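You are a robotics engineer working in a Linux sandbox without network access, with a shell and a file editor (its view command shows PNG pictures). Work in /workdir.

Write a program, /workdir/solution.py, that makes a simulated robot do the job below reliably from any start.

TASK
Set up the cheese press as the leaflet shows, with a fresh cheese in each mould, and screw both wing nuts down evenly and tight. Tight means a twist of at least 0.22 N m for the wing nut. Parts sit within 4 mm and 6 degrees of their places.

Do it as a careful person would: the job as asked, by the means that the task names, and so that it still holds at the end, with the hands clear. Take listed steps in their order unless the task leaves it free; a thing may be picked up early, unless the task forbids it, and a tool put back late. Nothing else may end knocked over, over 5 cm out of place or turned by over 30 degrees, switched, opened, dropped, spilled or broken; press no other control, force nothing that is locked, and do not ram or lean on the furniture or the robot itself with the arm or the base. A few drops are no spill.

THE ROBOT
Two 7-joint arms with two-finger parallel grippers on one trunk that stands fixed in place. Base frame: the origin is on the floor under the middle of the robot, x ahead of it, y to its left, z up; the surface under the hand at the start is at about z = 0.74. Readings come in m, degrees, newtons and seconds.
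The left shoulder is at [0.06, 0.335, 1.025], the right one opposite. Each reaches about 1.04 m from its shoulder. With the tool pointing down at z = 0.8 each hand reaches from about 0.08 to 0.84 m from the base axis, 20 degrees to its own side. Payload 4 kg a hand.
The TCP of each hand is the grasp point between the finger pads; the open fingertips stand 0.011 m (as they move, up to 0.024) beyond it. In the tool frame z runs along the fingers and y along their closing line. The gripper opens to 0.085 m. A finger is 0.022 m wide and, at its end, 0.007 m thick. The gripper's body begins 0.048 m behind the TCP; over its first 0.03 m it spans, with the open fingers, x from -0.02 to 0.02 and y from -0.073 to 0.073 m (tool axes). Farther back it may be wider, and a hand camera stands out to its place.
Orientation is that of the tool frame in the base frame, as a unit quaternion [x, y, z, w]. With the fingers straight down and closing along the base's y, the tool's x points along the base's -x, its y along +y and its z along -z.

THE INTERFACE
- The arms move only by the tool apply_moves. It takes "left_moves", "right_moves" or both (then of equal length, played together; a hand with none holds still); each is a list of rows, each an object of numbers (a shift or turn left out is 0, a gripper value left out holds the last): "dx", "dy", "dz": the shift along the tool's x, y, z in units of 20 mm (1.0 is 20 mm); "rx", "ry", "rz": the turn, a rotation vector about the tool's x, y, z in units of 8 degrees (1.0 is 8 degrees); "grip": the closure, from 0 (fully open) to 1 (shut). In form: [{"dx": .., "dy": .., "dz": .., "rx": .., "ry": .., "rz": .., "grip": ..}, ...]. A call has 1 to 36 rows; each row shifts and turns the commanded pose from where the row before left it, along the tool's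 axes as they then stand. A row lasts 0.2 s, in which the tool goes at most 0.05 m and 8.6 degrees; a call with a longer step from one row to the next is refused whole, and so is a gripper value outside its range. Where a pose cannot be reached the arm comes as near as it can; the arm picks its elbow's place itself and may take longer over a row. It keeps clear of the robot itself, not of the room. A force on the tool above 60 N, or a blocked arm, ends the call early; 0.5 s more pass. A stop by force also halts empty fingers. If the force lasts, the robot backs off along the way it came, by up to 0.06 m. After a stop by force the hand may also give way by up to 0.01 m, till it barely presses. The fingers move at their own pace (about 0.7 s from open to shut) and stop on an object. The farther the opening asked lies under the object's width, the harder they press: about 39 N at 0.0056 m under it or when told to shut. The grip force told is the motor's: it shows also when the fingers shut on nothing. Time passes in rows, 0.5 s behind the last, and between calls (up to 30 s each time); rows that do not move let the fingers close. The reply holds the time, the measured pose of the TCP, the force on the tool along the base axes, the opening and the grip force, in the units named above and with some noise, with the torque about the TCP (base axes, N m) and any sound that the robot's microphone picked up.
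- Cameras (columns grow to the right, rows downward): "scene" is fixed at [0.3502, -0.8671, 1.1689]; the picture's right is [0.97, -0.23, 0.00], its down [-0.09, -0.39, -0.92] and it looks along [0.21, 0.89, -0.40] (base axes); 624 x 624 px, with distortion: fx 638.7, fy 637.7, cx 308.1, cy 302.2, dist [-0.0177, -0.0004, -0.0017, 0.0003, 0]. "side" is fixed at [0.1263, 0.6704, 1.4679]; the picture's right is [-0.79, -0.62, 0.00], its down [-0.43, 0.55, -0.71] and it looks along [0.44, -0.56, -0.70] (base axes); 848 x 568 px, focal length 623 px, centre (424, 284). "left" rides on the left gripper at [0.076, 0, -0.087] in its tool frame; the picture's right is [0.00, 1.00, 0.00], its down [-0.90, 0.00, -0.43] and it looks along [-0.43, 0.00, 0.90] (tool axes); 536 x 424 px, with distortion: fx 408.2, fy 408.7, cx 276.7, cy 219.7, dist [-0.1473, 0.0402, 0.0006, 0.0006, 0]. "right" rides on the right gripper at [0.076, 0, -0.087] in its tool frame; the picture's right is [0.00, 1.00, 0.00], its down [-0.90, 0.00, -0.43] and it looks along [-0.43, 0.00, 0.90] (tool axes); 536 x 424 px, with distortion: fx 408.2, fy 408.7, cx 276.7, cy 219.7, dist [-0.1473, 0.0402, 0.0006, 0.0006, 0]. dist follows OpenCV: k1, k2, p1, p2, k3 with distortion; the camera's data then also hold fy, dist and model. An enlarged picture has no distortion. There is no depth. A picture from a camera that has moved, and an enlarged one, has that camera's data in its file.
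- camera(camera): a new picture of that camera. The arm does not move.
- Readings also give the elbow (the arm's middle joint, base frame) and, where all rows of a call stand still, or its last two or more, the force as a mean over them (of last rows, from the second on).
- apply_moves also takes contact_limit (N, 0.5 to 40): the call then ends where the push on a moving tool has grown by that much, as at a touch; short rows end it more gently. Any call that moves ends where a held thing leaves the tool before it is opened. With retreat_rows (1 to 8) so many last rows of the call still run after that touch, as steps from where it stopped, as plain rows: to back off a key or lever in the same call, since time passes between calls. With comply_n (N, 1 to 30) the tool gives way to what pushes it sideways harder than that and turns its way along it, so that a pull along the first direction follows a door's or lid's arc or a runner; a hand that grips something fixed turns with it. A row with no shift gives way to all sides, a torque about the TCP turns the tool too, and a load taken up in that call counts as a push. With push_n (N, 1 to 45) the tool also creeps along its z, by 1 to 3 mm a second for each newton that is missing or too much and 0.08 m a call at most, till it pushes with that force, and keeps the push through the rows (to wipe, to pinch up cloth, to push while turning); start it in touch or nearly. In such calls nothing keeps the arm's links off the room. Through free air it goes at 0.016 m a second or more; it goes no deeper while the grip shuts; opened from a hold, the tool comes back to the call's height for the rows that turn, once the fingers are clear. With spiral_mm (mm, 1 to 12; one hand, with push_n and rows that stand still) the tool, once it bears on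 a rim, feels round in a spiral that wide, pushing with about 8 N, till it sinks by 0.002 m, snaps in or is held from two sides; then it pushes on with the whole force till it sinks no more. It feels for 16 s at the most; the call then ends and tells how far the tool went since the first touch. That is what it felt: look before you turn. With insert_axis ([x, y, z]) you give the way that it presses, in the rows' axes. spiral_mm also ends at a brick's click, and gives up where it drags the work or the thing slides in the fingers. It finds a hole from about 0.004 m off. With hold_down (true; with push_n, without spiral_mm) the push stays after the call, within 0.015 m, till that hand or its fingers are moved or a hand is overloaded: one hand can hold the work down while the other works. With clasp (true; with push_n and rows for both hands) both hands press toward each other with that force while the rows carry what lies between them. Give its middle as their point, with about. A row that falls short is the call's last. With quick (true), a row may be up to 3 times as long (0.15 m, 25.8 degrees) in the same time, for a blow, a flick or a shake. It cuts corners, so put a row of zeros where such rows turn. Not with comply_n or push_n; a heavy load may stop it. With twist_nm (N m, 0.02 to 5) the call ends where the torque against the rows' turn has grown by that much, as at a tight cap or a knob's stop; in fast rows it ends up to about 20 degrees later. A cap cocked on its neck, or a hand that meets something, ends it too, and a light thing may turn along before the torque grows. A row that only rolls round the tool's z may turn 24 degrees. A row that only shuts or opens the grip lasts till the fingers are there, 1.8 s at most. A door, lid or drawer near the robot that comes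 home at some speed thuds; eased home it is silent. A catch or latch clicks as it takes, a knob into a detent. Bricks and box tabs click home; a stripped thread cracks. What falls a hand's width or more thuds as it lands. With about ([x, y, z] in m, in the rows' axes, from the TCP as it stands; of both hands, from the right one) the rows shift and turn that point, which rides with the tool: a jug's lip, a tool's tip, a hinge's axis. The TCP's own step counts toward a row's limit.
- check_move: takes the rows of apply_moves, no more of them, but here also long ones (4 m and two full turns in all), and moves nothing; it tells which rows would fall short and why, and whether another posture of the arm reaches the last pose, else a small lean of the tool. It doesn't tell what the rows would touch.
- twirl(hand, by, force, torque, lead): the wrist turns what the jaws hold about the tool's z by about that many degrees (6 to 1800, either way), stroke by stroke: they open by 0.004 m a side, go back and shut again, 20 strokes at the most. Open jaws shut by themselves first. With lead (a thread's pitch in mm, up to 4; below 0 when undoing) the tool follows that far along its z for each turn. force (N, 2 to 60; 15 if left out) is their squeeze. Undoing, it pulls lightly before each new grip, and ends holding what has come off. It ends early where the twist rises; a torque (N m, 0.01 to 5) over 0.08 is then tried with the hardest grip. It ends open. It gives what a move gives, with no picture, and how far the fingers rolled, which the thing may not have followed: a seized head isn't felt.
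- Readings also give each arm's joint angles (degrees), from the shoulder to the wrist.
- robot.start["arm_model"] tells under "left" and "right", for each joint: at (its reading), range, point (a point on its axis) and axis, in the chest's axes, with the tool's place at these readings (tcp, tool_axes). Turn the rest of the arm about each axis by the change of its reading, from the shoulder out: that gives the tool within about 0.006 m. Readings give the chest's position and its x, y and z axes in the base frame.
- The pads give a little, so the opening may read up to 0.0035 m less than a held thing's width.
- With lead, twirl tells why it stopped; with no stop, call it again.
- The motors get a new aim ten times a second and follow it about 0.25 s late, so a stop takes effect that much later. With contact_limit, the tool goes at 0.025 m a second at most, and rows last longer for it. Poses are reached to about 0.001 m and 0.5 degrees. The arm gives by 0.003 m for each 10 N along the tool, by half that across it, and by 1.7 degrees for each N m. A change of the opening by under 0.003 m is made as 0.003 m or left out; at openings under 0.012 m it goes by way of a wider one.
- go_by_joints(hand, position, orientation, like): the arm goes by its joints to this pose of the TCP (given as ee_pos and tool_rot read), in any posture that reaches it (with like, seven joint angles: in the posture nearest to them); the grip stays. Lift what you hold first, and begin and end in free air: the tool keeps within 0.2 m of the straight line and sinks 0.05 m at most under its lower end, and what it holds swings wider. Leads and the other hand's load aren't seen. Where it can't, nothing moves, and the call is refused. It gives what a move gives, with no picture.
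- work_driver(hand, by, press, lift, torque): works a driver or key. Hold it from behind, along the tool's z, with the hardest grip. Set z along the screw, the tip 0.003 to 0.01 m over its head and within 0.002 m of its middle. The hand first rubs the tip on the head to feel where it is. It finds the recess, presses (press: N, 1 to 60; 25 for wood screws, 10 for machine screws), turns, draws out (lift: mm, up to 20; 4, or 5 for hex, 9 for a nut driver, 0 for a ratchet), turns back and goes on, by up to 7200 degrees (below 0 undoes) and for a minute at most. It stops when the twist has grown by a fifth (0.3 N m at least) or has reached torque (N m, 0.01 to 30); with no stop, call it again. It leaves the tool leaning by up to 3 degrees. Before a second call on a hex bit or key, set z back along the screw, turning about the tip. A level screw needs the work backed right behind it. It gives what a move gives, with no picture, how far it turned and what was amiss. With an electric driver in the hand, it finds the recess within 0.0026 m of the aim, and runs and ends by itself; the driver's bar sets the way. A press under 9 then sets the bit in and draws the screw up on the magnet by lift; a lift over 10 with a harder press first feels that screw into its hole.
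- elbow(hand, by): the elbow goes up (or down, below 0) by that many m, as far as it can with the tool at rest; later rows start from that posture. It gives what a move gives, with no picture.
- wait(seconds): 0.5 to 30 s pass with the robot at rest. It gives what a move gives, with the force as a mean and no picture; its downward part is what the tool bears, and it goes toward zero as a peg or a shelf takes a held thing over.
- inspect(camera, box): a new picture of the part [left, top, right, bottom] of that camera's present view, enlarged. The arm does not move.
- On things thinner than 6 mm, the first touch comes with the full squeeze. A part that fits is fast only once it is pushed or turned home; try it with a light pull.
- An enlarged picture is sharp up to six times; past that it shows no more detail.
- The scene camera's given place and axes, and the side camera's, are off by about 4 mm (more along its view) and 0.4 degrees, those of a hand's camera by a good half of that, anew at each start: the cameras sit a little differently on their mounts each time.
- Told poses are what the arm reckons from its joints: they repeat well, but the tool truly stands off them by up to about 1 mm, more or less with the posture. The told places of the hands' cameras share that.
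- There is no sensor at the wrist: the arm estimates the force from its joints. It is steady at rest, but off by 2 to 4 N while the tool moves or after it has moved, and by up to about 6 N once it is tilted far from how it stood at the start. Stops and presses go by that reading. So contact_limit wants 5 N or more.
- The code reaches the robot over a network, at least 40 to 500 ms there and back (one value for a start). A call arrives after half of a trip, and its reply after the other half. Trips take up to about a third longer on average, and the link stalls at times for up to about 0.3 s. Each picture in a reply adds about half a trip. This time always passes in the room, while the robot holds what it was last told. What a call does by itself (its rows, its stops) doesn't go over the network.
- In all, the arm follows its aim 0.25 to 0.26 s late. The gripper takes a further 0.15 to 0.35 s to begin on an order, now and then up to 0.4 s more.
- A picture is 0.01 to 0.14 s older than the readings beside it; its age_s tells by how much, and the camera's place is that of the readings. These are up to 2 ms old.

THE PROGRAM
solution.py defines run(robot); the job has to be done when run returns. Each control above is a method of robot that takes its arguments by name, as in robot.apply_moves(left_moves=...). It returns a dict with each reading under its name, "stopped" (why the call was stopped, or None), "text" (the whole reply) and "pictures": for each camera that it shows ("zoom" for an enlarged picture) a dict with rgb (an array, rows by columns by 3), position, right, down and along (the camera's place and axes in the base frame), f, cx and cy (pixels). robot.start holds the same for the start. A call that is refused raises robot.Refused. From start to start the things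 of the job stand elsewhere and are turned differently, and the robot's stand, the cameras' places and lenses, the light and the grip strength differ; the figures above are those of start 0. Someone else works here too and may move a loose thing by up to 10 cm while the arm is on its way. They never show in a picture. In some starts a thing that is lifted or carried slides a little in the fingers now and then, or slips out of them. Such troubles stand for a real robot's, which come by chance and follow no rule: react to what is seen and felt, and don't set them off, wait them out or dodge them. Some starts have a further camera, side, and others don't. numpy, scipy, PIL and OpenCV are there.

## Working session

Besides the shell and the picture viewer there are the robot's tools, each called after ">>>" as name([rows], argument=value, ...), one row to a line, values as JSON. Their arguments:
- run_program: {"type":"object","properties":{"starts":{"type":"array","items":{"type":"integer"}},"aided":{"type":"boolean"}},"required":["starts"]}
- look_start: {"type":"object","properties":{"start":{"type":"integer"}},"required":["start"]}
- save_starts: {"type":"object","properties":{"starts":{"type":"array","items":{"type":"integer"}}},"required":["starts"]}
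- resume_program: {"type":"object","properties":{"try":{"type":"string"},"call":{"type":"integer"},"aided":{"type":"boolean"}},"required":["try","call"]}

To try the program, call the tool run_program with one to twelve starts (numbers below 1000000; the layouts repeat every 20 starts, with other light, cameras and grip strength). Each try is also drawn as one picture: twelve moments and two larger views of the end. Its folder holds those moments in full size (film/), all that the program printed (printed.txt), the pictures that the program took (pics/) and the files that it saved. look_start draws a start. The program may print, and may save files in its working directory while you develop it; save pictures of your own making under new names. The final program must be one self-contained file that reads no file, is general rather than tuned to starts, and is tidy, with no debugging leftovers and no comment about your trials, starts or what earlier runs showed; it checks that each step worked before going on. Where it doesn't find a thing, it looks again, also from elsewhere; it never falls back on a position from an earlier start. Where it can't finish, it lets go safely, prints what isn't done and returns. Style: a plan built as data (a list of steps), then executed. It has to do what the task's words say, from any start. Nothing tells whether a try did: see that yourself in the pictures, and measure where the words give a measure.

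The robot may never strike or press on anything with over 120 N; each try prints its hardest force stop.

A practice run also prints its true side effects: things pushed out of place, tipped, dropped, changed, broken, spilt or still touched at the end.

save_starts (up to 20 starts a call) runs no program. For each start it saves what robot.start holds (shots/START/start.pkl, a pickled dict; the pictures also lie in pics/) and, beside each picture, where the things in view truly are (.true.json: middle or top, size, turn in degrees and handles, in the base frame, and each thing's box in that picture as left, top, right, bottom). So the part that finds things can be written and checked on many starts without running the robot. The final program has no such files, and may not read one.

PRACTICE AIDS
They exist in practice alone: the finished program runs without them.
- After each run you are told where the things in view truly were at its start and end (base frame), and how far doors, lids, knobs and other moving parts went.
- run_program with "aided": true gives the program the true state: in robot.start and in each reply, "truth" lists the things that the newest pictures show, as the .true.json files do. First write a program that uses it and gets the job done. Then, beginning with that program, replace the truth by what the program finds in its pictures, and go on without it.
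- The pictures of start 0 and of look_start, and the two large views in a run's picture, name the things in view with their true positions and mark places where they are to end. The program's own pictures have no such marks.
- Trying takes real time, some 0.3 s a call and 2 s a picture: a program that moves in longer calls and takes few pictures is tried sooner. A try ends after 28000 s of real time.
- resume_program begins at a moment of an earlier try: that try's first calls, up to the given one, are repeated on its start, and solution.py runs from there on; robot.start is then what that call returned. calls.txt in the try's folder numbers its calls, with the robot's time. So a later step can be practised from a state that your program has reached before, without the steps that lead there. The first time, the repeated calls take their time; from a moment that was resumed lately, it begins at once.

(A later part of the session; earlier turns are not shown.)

View /workdir/runs/002_start0/pics/001_zoom.png

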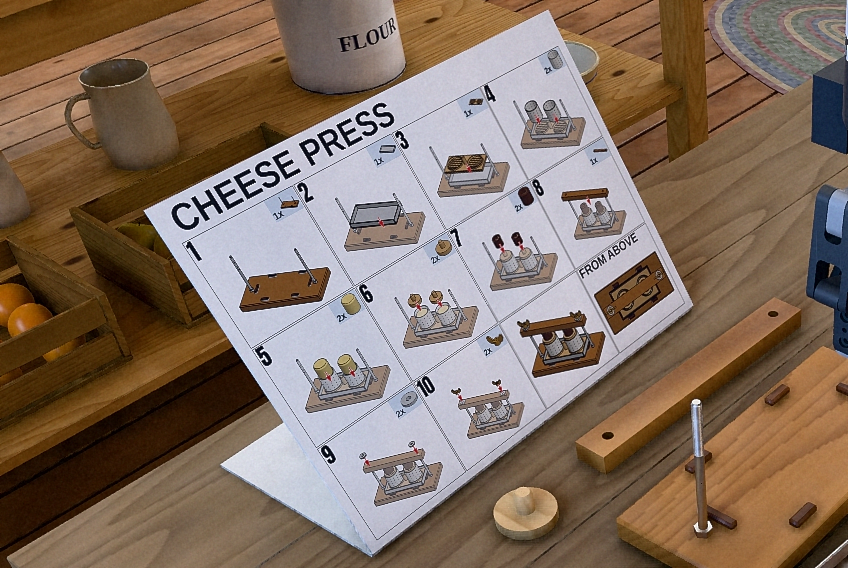

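View /workdir/runs/002_start0/pics/002_zoom.png

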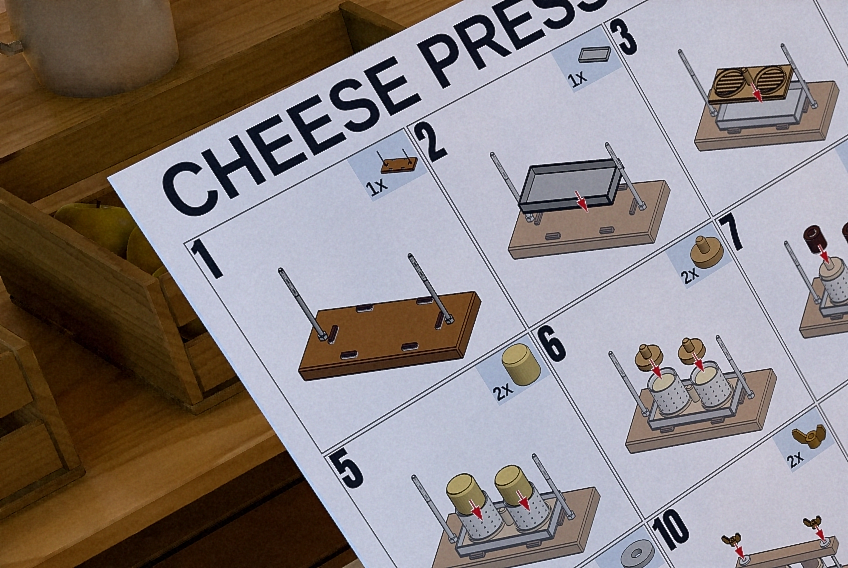

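View /workdir/runs/002_start0/pics/003_zoom.png

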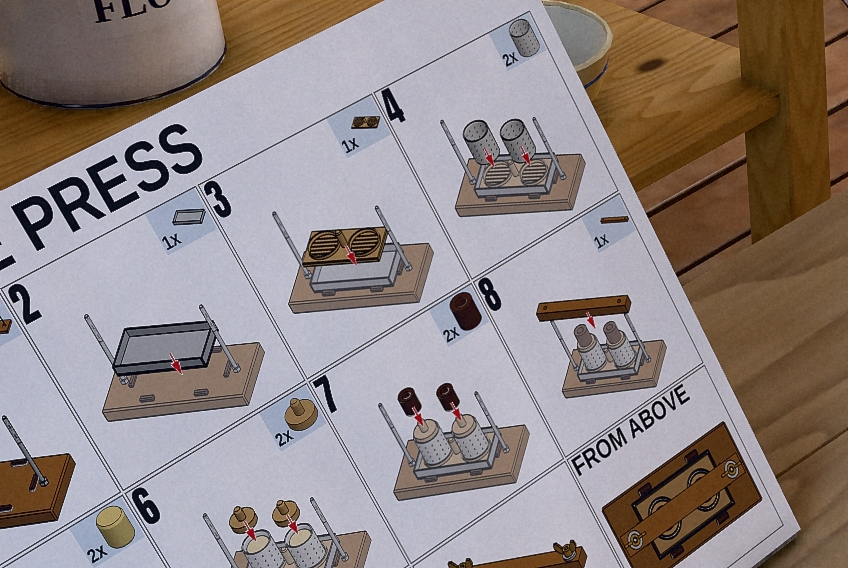

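View /workdir/runs/002_start0/pics/004_zoom.png

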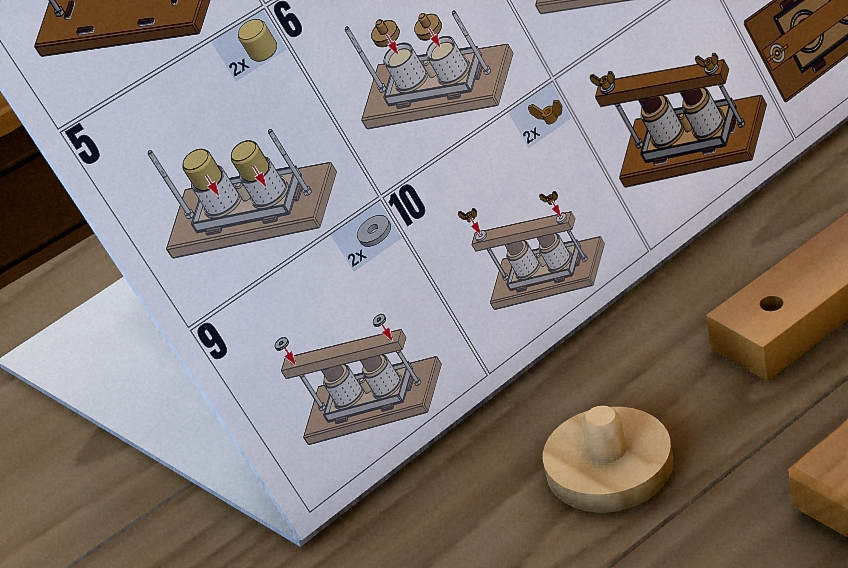

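View /workdir/runs/002_start0/pics/006_zoom.png

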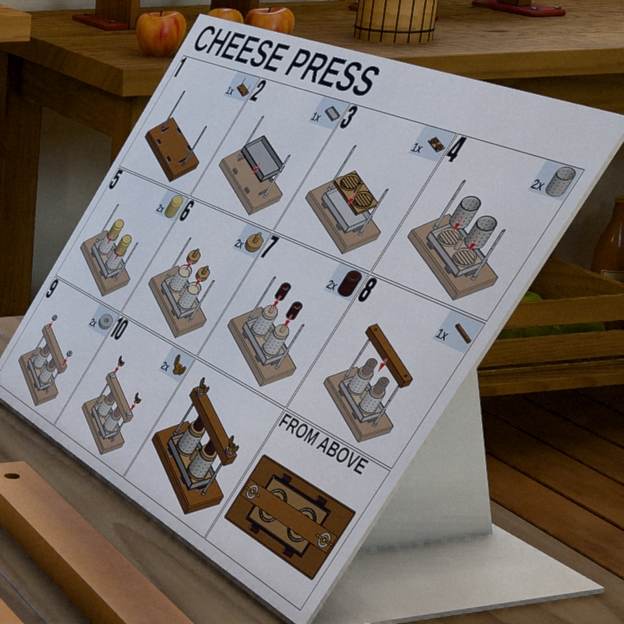

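View /workdir/runs/002_start0/pics/007_zoom.png

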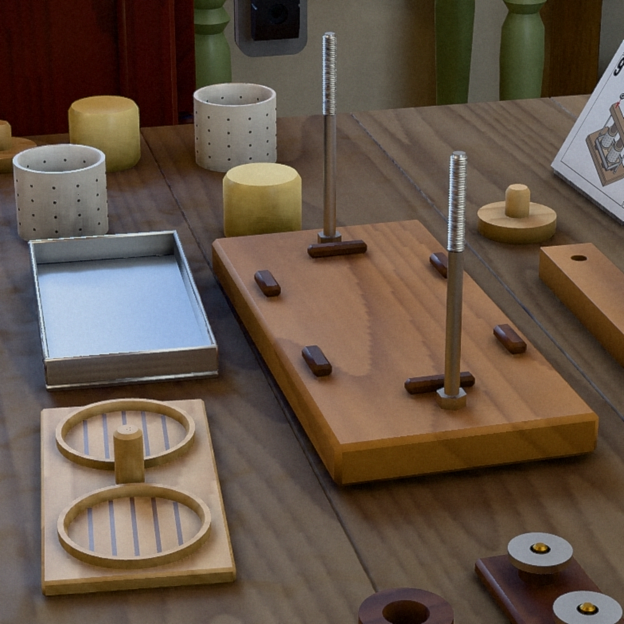

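View /workdir/runs/002_start0/pics/008_zoom.png

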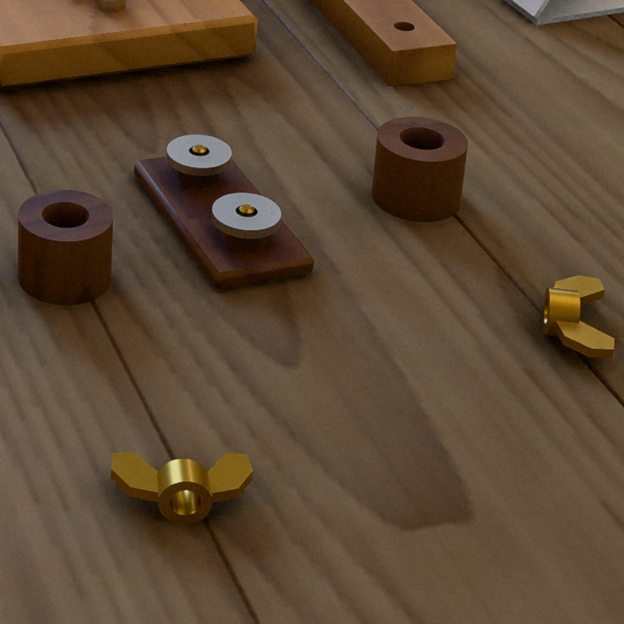

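View /workdir/runs/002_start0/film.png

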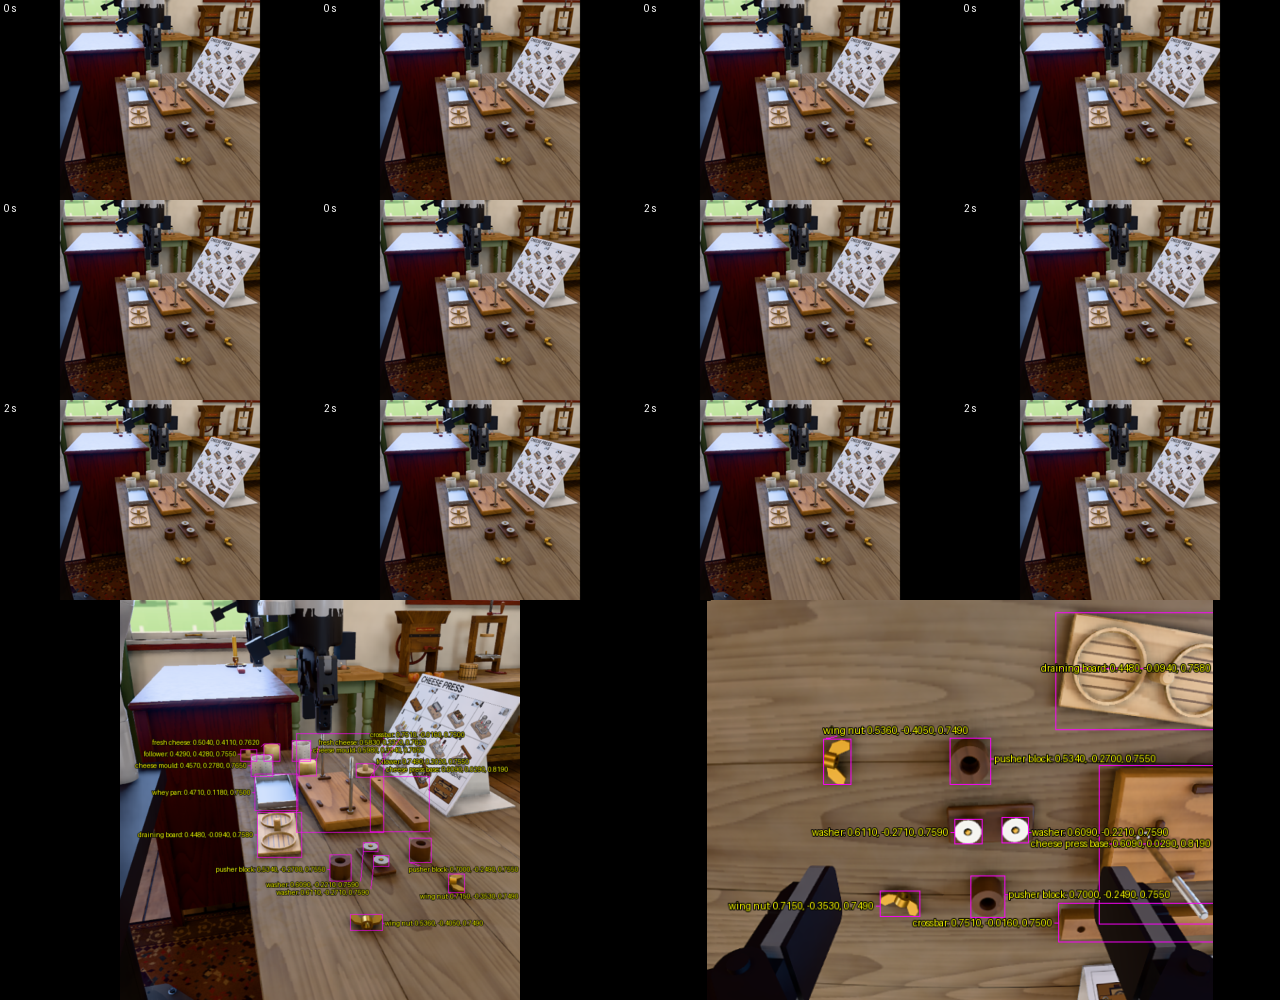

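```bash
cd /workdir; mkdir -p dev; cat > dev/mont.py <<'EOF'
import sys, cv2, numpy as np
def mont(files, out, cols, w):
    ims=[]
    for f in files:
        im=cv2.imread(f) if isinstance(f,str) else f
        if im is None: im=np.zeros((100,100,3),np.uint8)
        h=int(im.shape[0]*w/im.shape[1]); im=cv2.resize(im,(w,h),interpolation=cv2.INTER_AREA if w<im.shape[1] else cv2.INTER_CUBIC)
        if isinstance(f,str): cv2.putText(im,'/'.join(f.split('/')[-3:]).replace('/pics',''),(3,12),0,0.4,(0,255,255),1)
        ims.append(im)
    H=max(i.shape[0] for i in ims)
    ims=[np.pad(i,((0,H-i.shape[0]),(0,0),(0,0))) for i in ims]
    while len(ims)%cols: ims.append(np.zeros_like(ims[0]))
    cv2.imwrite(out,np.vstack([np.hstack(ims[i:i+cols]) for i in range(0,len(ims),cols)]))
if __name__=='__main__':
    mont(sys.argv[4:],sys.argv[1],int(sys.argv[2]),int(sys.argv[3]))
EOF
python3 dev/mont.py dev/m1.png 5 380 $(for i in $(seq 0 19); do echo shots/$i/pics/000_scene.png; done)
python3 dev/mont.py dev/m2.png 5 380 $(for i in $(seq 0 19); do echo shots/$i/pics/000_right.png; done)
python3 dev/mont.py dev/m3.png 5 380 $(for i in $(seq 0 19); do echo shots/$i/pics/000_left.png; done)
python3 - <<'EOF'
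import pickle
for i in range(20):
    s=pickle.load(open(f'/workdir/shots/{i}/start.pkl','rb'))
    print(i,s['left_ee_pos'],s['right_ee_pos'],s['chest position'],s['chest axes'][0],[ (c,p['rgb'].shape[:2],p['f'],list(map(float,p['position']))) for c,p in s['pictures'].items() if c in('scene','side')], s['pictures']['left']['f'],s['pictures']['left']['rgb'].shape, s['left_joint angles'], s['right_joint angles'])
EOF
```

```text
0 [0.4283, 0.1663, 1.0715] [0.4709, -0.2709, 1.0272] [0.0, 0.0, 1.0247] [1.0, 0.0004, 0.0] [('scene', (624, 624), 638.7, [0.3502, -0.8671, 1.1689]), ('side', (568, 848), 622.7, [0.1263, 0.6704, 1.4679])] 408.2 (424, 536, 3) [-3.5, 16.3, -36.7, 86.0, 9.7, 81.0, 146.3] [-38.4, 38.0, -81.6, 89.8, 37.7, 84.9, 135.2]
1 [0.4738, 0.2675, 1.0434] [0.4472, -0.1061, 1.0875] [0.0001, 0.0002, 1.0248] [1.0, 0.0, 0.0] [('scene', (624, 624), 705.7, [0.607, -0.8375, 1.2742]), ('side', (568, 848), 754.4, [0.035, 0.8615, 1.2742])] 408.2 (424, 536, 3) [-32.3, 27.1, -63.0, 87.2, 24.4, 80.5, 148.0] [13.5, 20.5, -24.6, 75.6, 8.4, 85.7, 142.6]
2 [0.447, 0.1064, 1.0749] [0.5065, -0.3697, 1.0264] [-0.0, 0.0001, 1.025] [1.0, 0.0, 0.0] [('scene', (624, 624), 843.3, [-0.0328, -1.136, 1.3432]), ('side', (568, 848), 583.9, [0.1024, 0.7027, 1.3944])] 408.2 (424, 536, 3) [13.1, 20.7, -25.0, 77.7, 8.7, 83.4, 142.3] [30.2, 25.7, 54.2, 86.7, -21.1, 78.3, -154.5]
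3 [0.4248, 0.1764, 1.0963] [0.5094, -0.1894, 1.0282] [0.0, -0.0001, 1.0247] [1.0, 0.0, 0.0] [('scene', (624, 624), 563.7, [0.1174, -0.7973, 1.1229]), ('side', (568, 848), 780.3, [-0.0424, 0.9997, 1.6307])] 408.2 (424, 536, 3) [0.0, 13.5, -29.6, 83.6, 6.7, 84.6, 150.5] [-11.1, 30.2, -47.3, 79.3, 22.1, 79.8, 143.9]
4 [0.4947, 0.3437, 1.0269] [0.5236, -0.1442, 1.0305] [-0.0001, 0.0, 1.0248] [1.0, 0.0004, 0.0] [('scene', (624, 624), 684.1, [-0.0156, -0.7943, 1.1218]), ('side', (568, 848), 638.9, [1.0974, -0.0552, 1.646])] 408.2 (424, 536, 3) [41.8, 28.7, 68.5, 89.3, -26.9, 80.4, -151.1] [-0.8, 32.1, -39.9, 73.1, 20.1, 81.6, 142.6]
5 [0.5293, 0.1226, 1.0041] [0.5078, -0.3689, 1.0246] [0.0002, -0.0001, 1.0246] [1.0, 0.0, 0.0] [('scene', (624, 624), 843.3, [-0.9479, -1.7594, 1.3873]), ('side', (568, 848), 719.8, [1.1734, 0.346, 1.4959])] 408.2 (424, 536, 3) [7.0, 32.8, -29.5, 73.7, 15.9, 77.4, 144.0] [30.0, 25.9, 53.9, 86.7, -21.3, 78.0, -154.6]
6 [0.5072, 0.319, 1.0375] [0.4486, -0.1015, 1.0741] [-0.0001, -0.0001, 1.0247] [1.0, 0.0, 0.0] [('scene', (624, 624), 843.3, [0.1414, -1.1471, 1.2291]), ('side', (568, 848), 780.3, [1.2409, 0.1897, 1.983])] 408.2 (424, 536, 3) [-35.0, 30.9, -60.3, 82.6, 26.8, 81.9, 154.5] [15.4, 20.9, -22.3, 77.1, 7.8, 83.4, 142.8]
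7 [0.4275, 0.1699, 1.0822] [0.5094, -0.187, 1.006] [-0.0002, 0.0002, 1.0247] [1.0, 0.0, 0.0] [('scene', (624, 624), 610.5, [0.0465, -0.8269, 1.1195]), ('side', (568, 848), 489.8, [0.8949, -0.4459, 1.7557])] 408.2 (424, 536, 3) [-0.7, 15.0, -32.0, 84.8, 7.9, 82.6, 148.5] [-12.9, 32.9, -51.5, 82.0, 25.8, 77.5, 140.5]
8 [0.4498, 0.0949, 1.0742] [0.485, -0.3403, 1.0105] [0.0001, -0.0, 1.0249] [1.0, 0.0004, 0.0] [('scene', (624, 624), 589.8, [0.943, -0.8156, 1.196]), ('side', (568, 848), 640.2, [0.0607, -0.5613, 1.5755])] 408.2 (424, 536, 3) [15.5, 21.8, -23.6, 76.2, 8.6, 83.8, 141.4] [42.7, 27.5, 67.2, 93.4, -26.0, 76.6, -151.6]
9 [0.5383, 0.075, 1.0364] [0.4613, -0.2873, 1.0207] [0.0003, 0.0001, 1.0247] [1.0, 0.0004, 0.0] [('scene', (624, 624), 742.5, [-0.151, -1.3166, 1.1825]), ('side', (568, 848), 720.2, [1.0281, 0.1007, 1.7273])] 408.2 (424, 536, 3) [17.8, 34.7, -20.4, 62.2, 11.5, 85.0, 144.2] [-41.5, 33.8, -77.4, 92.8, 33.5, 80.6, 140.5]
10 [0.4312, 0.1588, 1.0754] [0.4955, -0.2239, 1.0055] [0.0, -0.0001, 1.0248] [1.0, 0.0004, 0.0] [('scene', (624, 624), 599.5, [0.9364, -0.6681, 1.2121]), ('side', (568, 848), 780.3, [-0.576, -1.0827, 1.8164])] 408.2 (424, 536, 3) [-4.1, 17.5, -39.5, 84.4, 11.1, 82.0, 144.4] [-21.0, 31.0, -55.7, 86.7, 26.0, 76.0, 142.8]
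11 [0.4133, 0.2017, 1.0922] [0.439, -0.135, 1.066] [0.0, 0.0001, 1.0248] [1.0, 0.0004, 0.0] [('scene', (624, 624), 591.1, [0.1394, -0.7309, 1.1847]), ('side', (568, 848), 595.4, [0.7985, 0.6278, 1.6331])] 408.2 (424, 536, 3) [-28.7, 19.0, -66.9, 87.0, 17.6, 85.4, 141.6] [-0.3, 20.3, -39.4, 82.8, 12.8, 81.4, 140.8]
12 [0.4437, 0.1206, 1.0454] [0.5459, -0.3405, 0.9987] [0.0002, 0.0002, 1.025] [1.0, 0.0004, 0.0] [('scene', (624, 624), 610.3, [0.0195, -0.731, 1.2199]), ('side', (568, 848), 582.8, [0.3887, 0.7099, 1.4552])] 408.2 (424, 536, 3) [2.9, 22.3, -37.8, 83.7, 13.7, 78.6, 138.7] [30.1, 32.4, 52.9, 82.6, -26.0, 77.8, -156.0]
13 [0.428, 0.1691, 1.0847] [0.549, -0.3032, 0.9885] [0.0, -0.0001, 1.0248] [1.0, 0.0004, 0.0] [('scene', (624, 624), 588.5, [0.1865, 0.7863, 1.2729]), ('side', (568, 848), 521.8, [0.1429, -0.4089, 1.6366])] 408.2 (424, 536, 3) [-3.7, 15.6, -36.5, 84.3, 9.3, 83.0, 147.1] [-29.5, 39.7, -60.2, 80.4, 34.3, 79.3, 149.1]
14 [0.4495, 0.0987, 1.0644] [0.4638, -0.2831, 1.0566] [-0.0001, -0.0, 1.025] [1.0, 0.0004, 0.0] [('scene', (624, 624), 843.3, [-0.0812, -1.0598, 1.1805]), ('side', (568, 848), 780.3, [0.1123, 0.855, 1.7579])] 408.2 (424, 536, 3) [14.9, 21.6, -23.7, 78.2, 8.6, 82.0, 141.7] [-41.1, 34.7, -82.1, 87.2, 34.5, 87.9, 139.2]
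15 [0.5078, 0.1922, 1.0057] [0.4607, -0.2891, 1.0372] [-0.0, -0.0002, 1.0247] [1.0, 0.0004, 0.0] [('scene', (624, 624), 843.3, [-0.1748, -1.2207, 1.1201]), ('side', (568, 848), 704.9, [1.2485, 0.0499, 1.5426])] 408.2 (424, 536, 3) [-11.9, 31.2, -47.6, 82.7, 23.1, 76.3, 143.1] [-42.9, 37.6, -85.1, 90.7, 37.5, 86.4, 136.4]
16 [0.4974, 0.2186, 1.0632] [0.4814, -0.2533, 1.0256] [0.0002, 0.0001, 1.0249] [1.0, 0.0004, 0.0] [('scene', (624, 624), 655.5, [-0.0327, -0.8938, 1.1013]), ('side', (568, 848), 518.2, [0.9675, -0.4492, 1.6079])] 408.2 (424, 536, 3) [-1.2, 21.3, -23.0, 78.7, 8.3, 81.6, 158.3] [-32.0, 33.0, -69.8, 87.8, 31.2, 81.0, 140.2]
17 [0.4428, 0.1233, 1.0697] [0.4623, -0.2857, 1.0628] [-0.0, -0.0002, 1.0246] [1.0, 0.0004, 0.0] [('scene', (624, 624), 669.8, [0.2498, -0.9685, 1.1286]), ('side', (568, 848), 780.3, [-0.3494, 0.8339, 2.2061])] 408.2 (424, 536, 3) [6.1, 20.2, -32.2, 80.7, 10.7, 82.1, 141.7] [-41.9, 34.0, -82.3, 86.7, 33.7, 88.4, 140.1]
18 [0.4964, 0.2208, 1.01] [0.4841, -0.2473, 1.0225] [0.0001, -0.0, 1.0249] [1.0, 0.0, 0.0] [('scene', (624, 624), 543.7, [0.2295, -0.9715, 1.2301]), ('side', (568, 848), 674.5, [1.2231, 0.2859, 1.5985])] 408.2 (424, 536, 3) [-18.3, 29.4, -51.3, 85.8, 23.3, 75.9, 145.0] [-24.8, 27.3, -54.8, 87.6, 22.6, 76.8, 147.8]
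19 [0.4876, 0.2406, 1.041] [0.4894, -0.2347, 1.0475] [0.0, -0.0001, 1.0248] [1.0, 0.0004, 0.0] [('scene', (624, 624), 694.4, [0.0836, -0.8307, 1.2233]), ('side', (568, 848), 780.3, [0.1758, 1.0007, 1.8328])] 408.2 (424, 536, 3) [-5.9, 20.2, -25.1, 84.8, 8.6, 76.8, 160.3] [-24.0, 28.7, -58.7, 82.6, 24.5, 82.3, 145.1]
```

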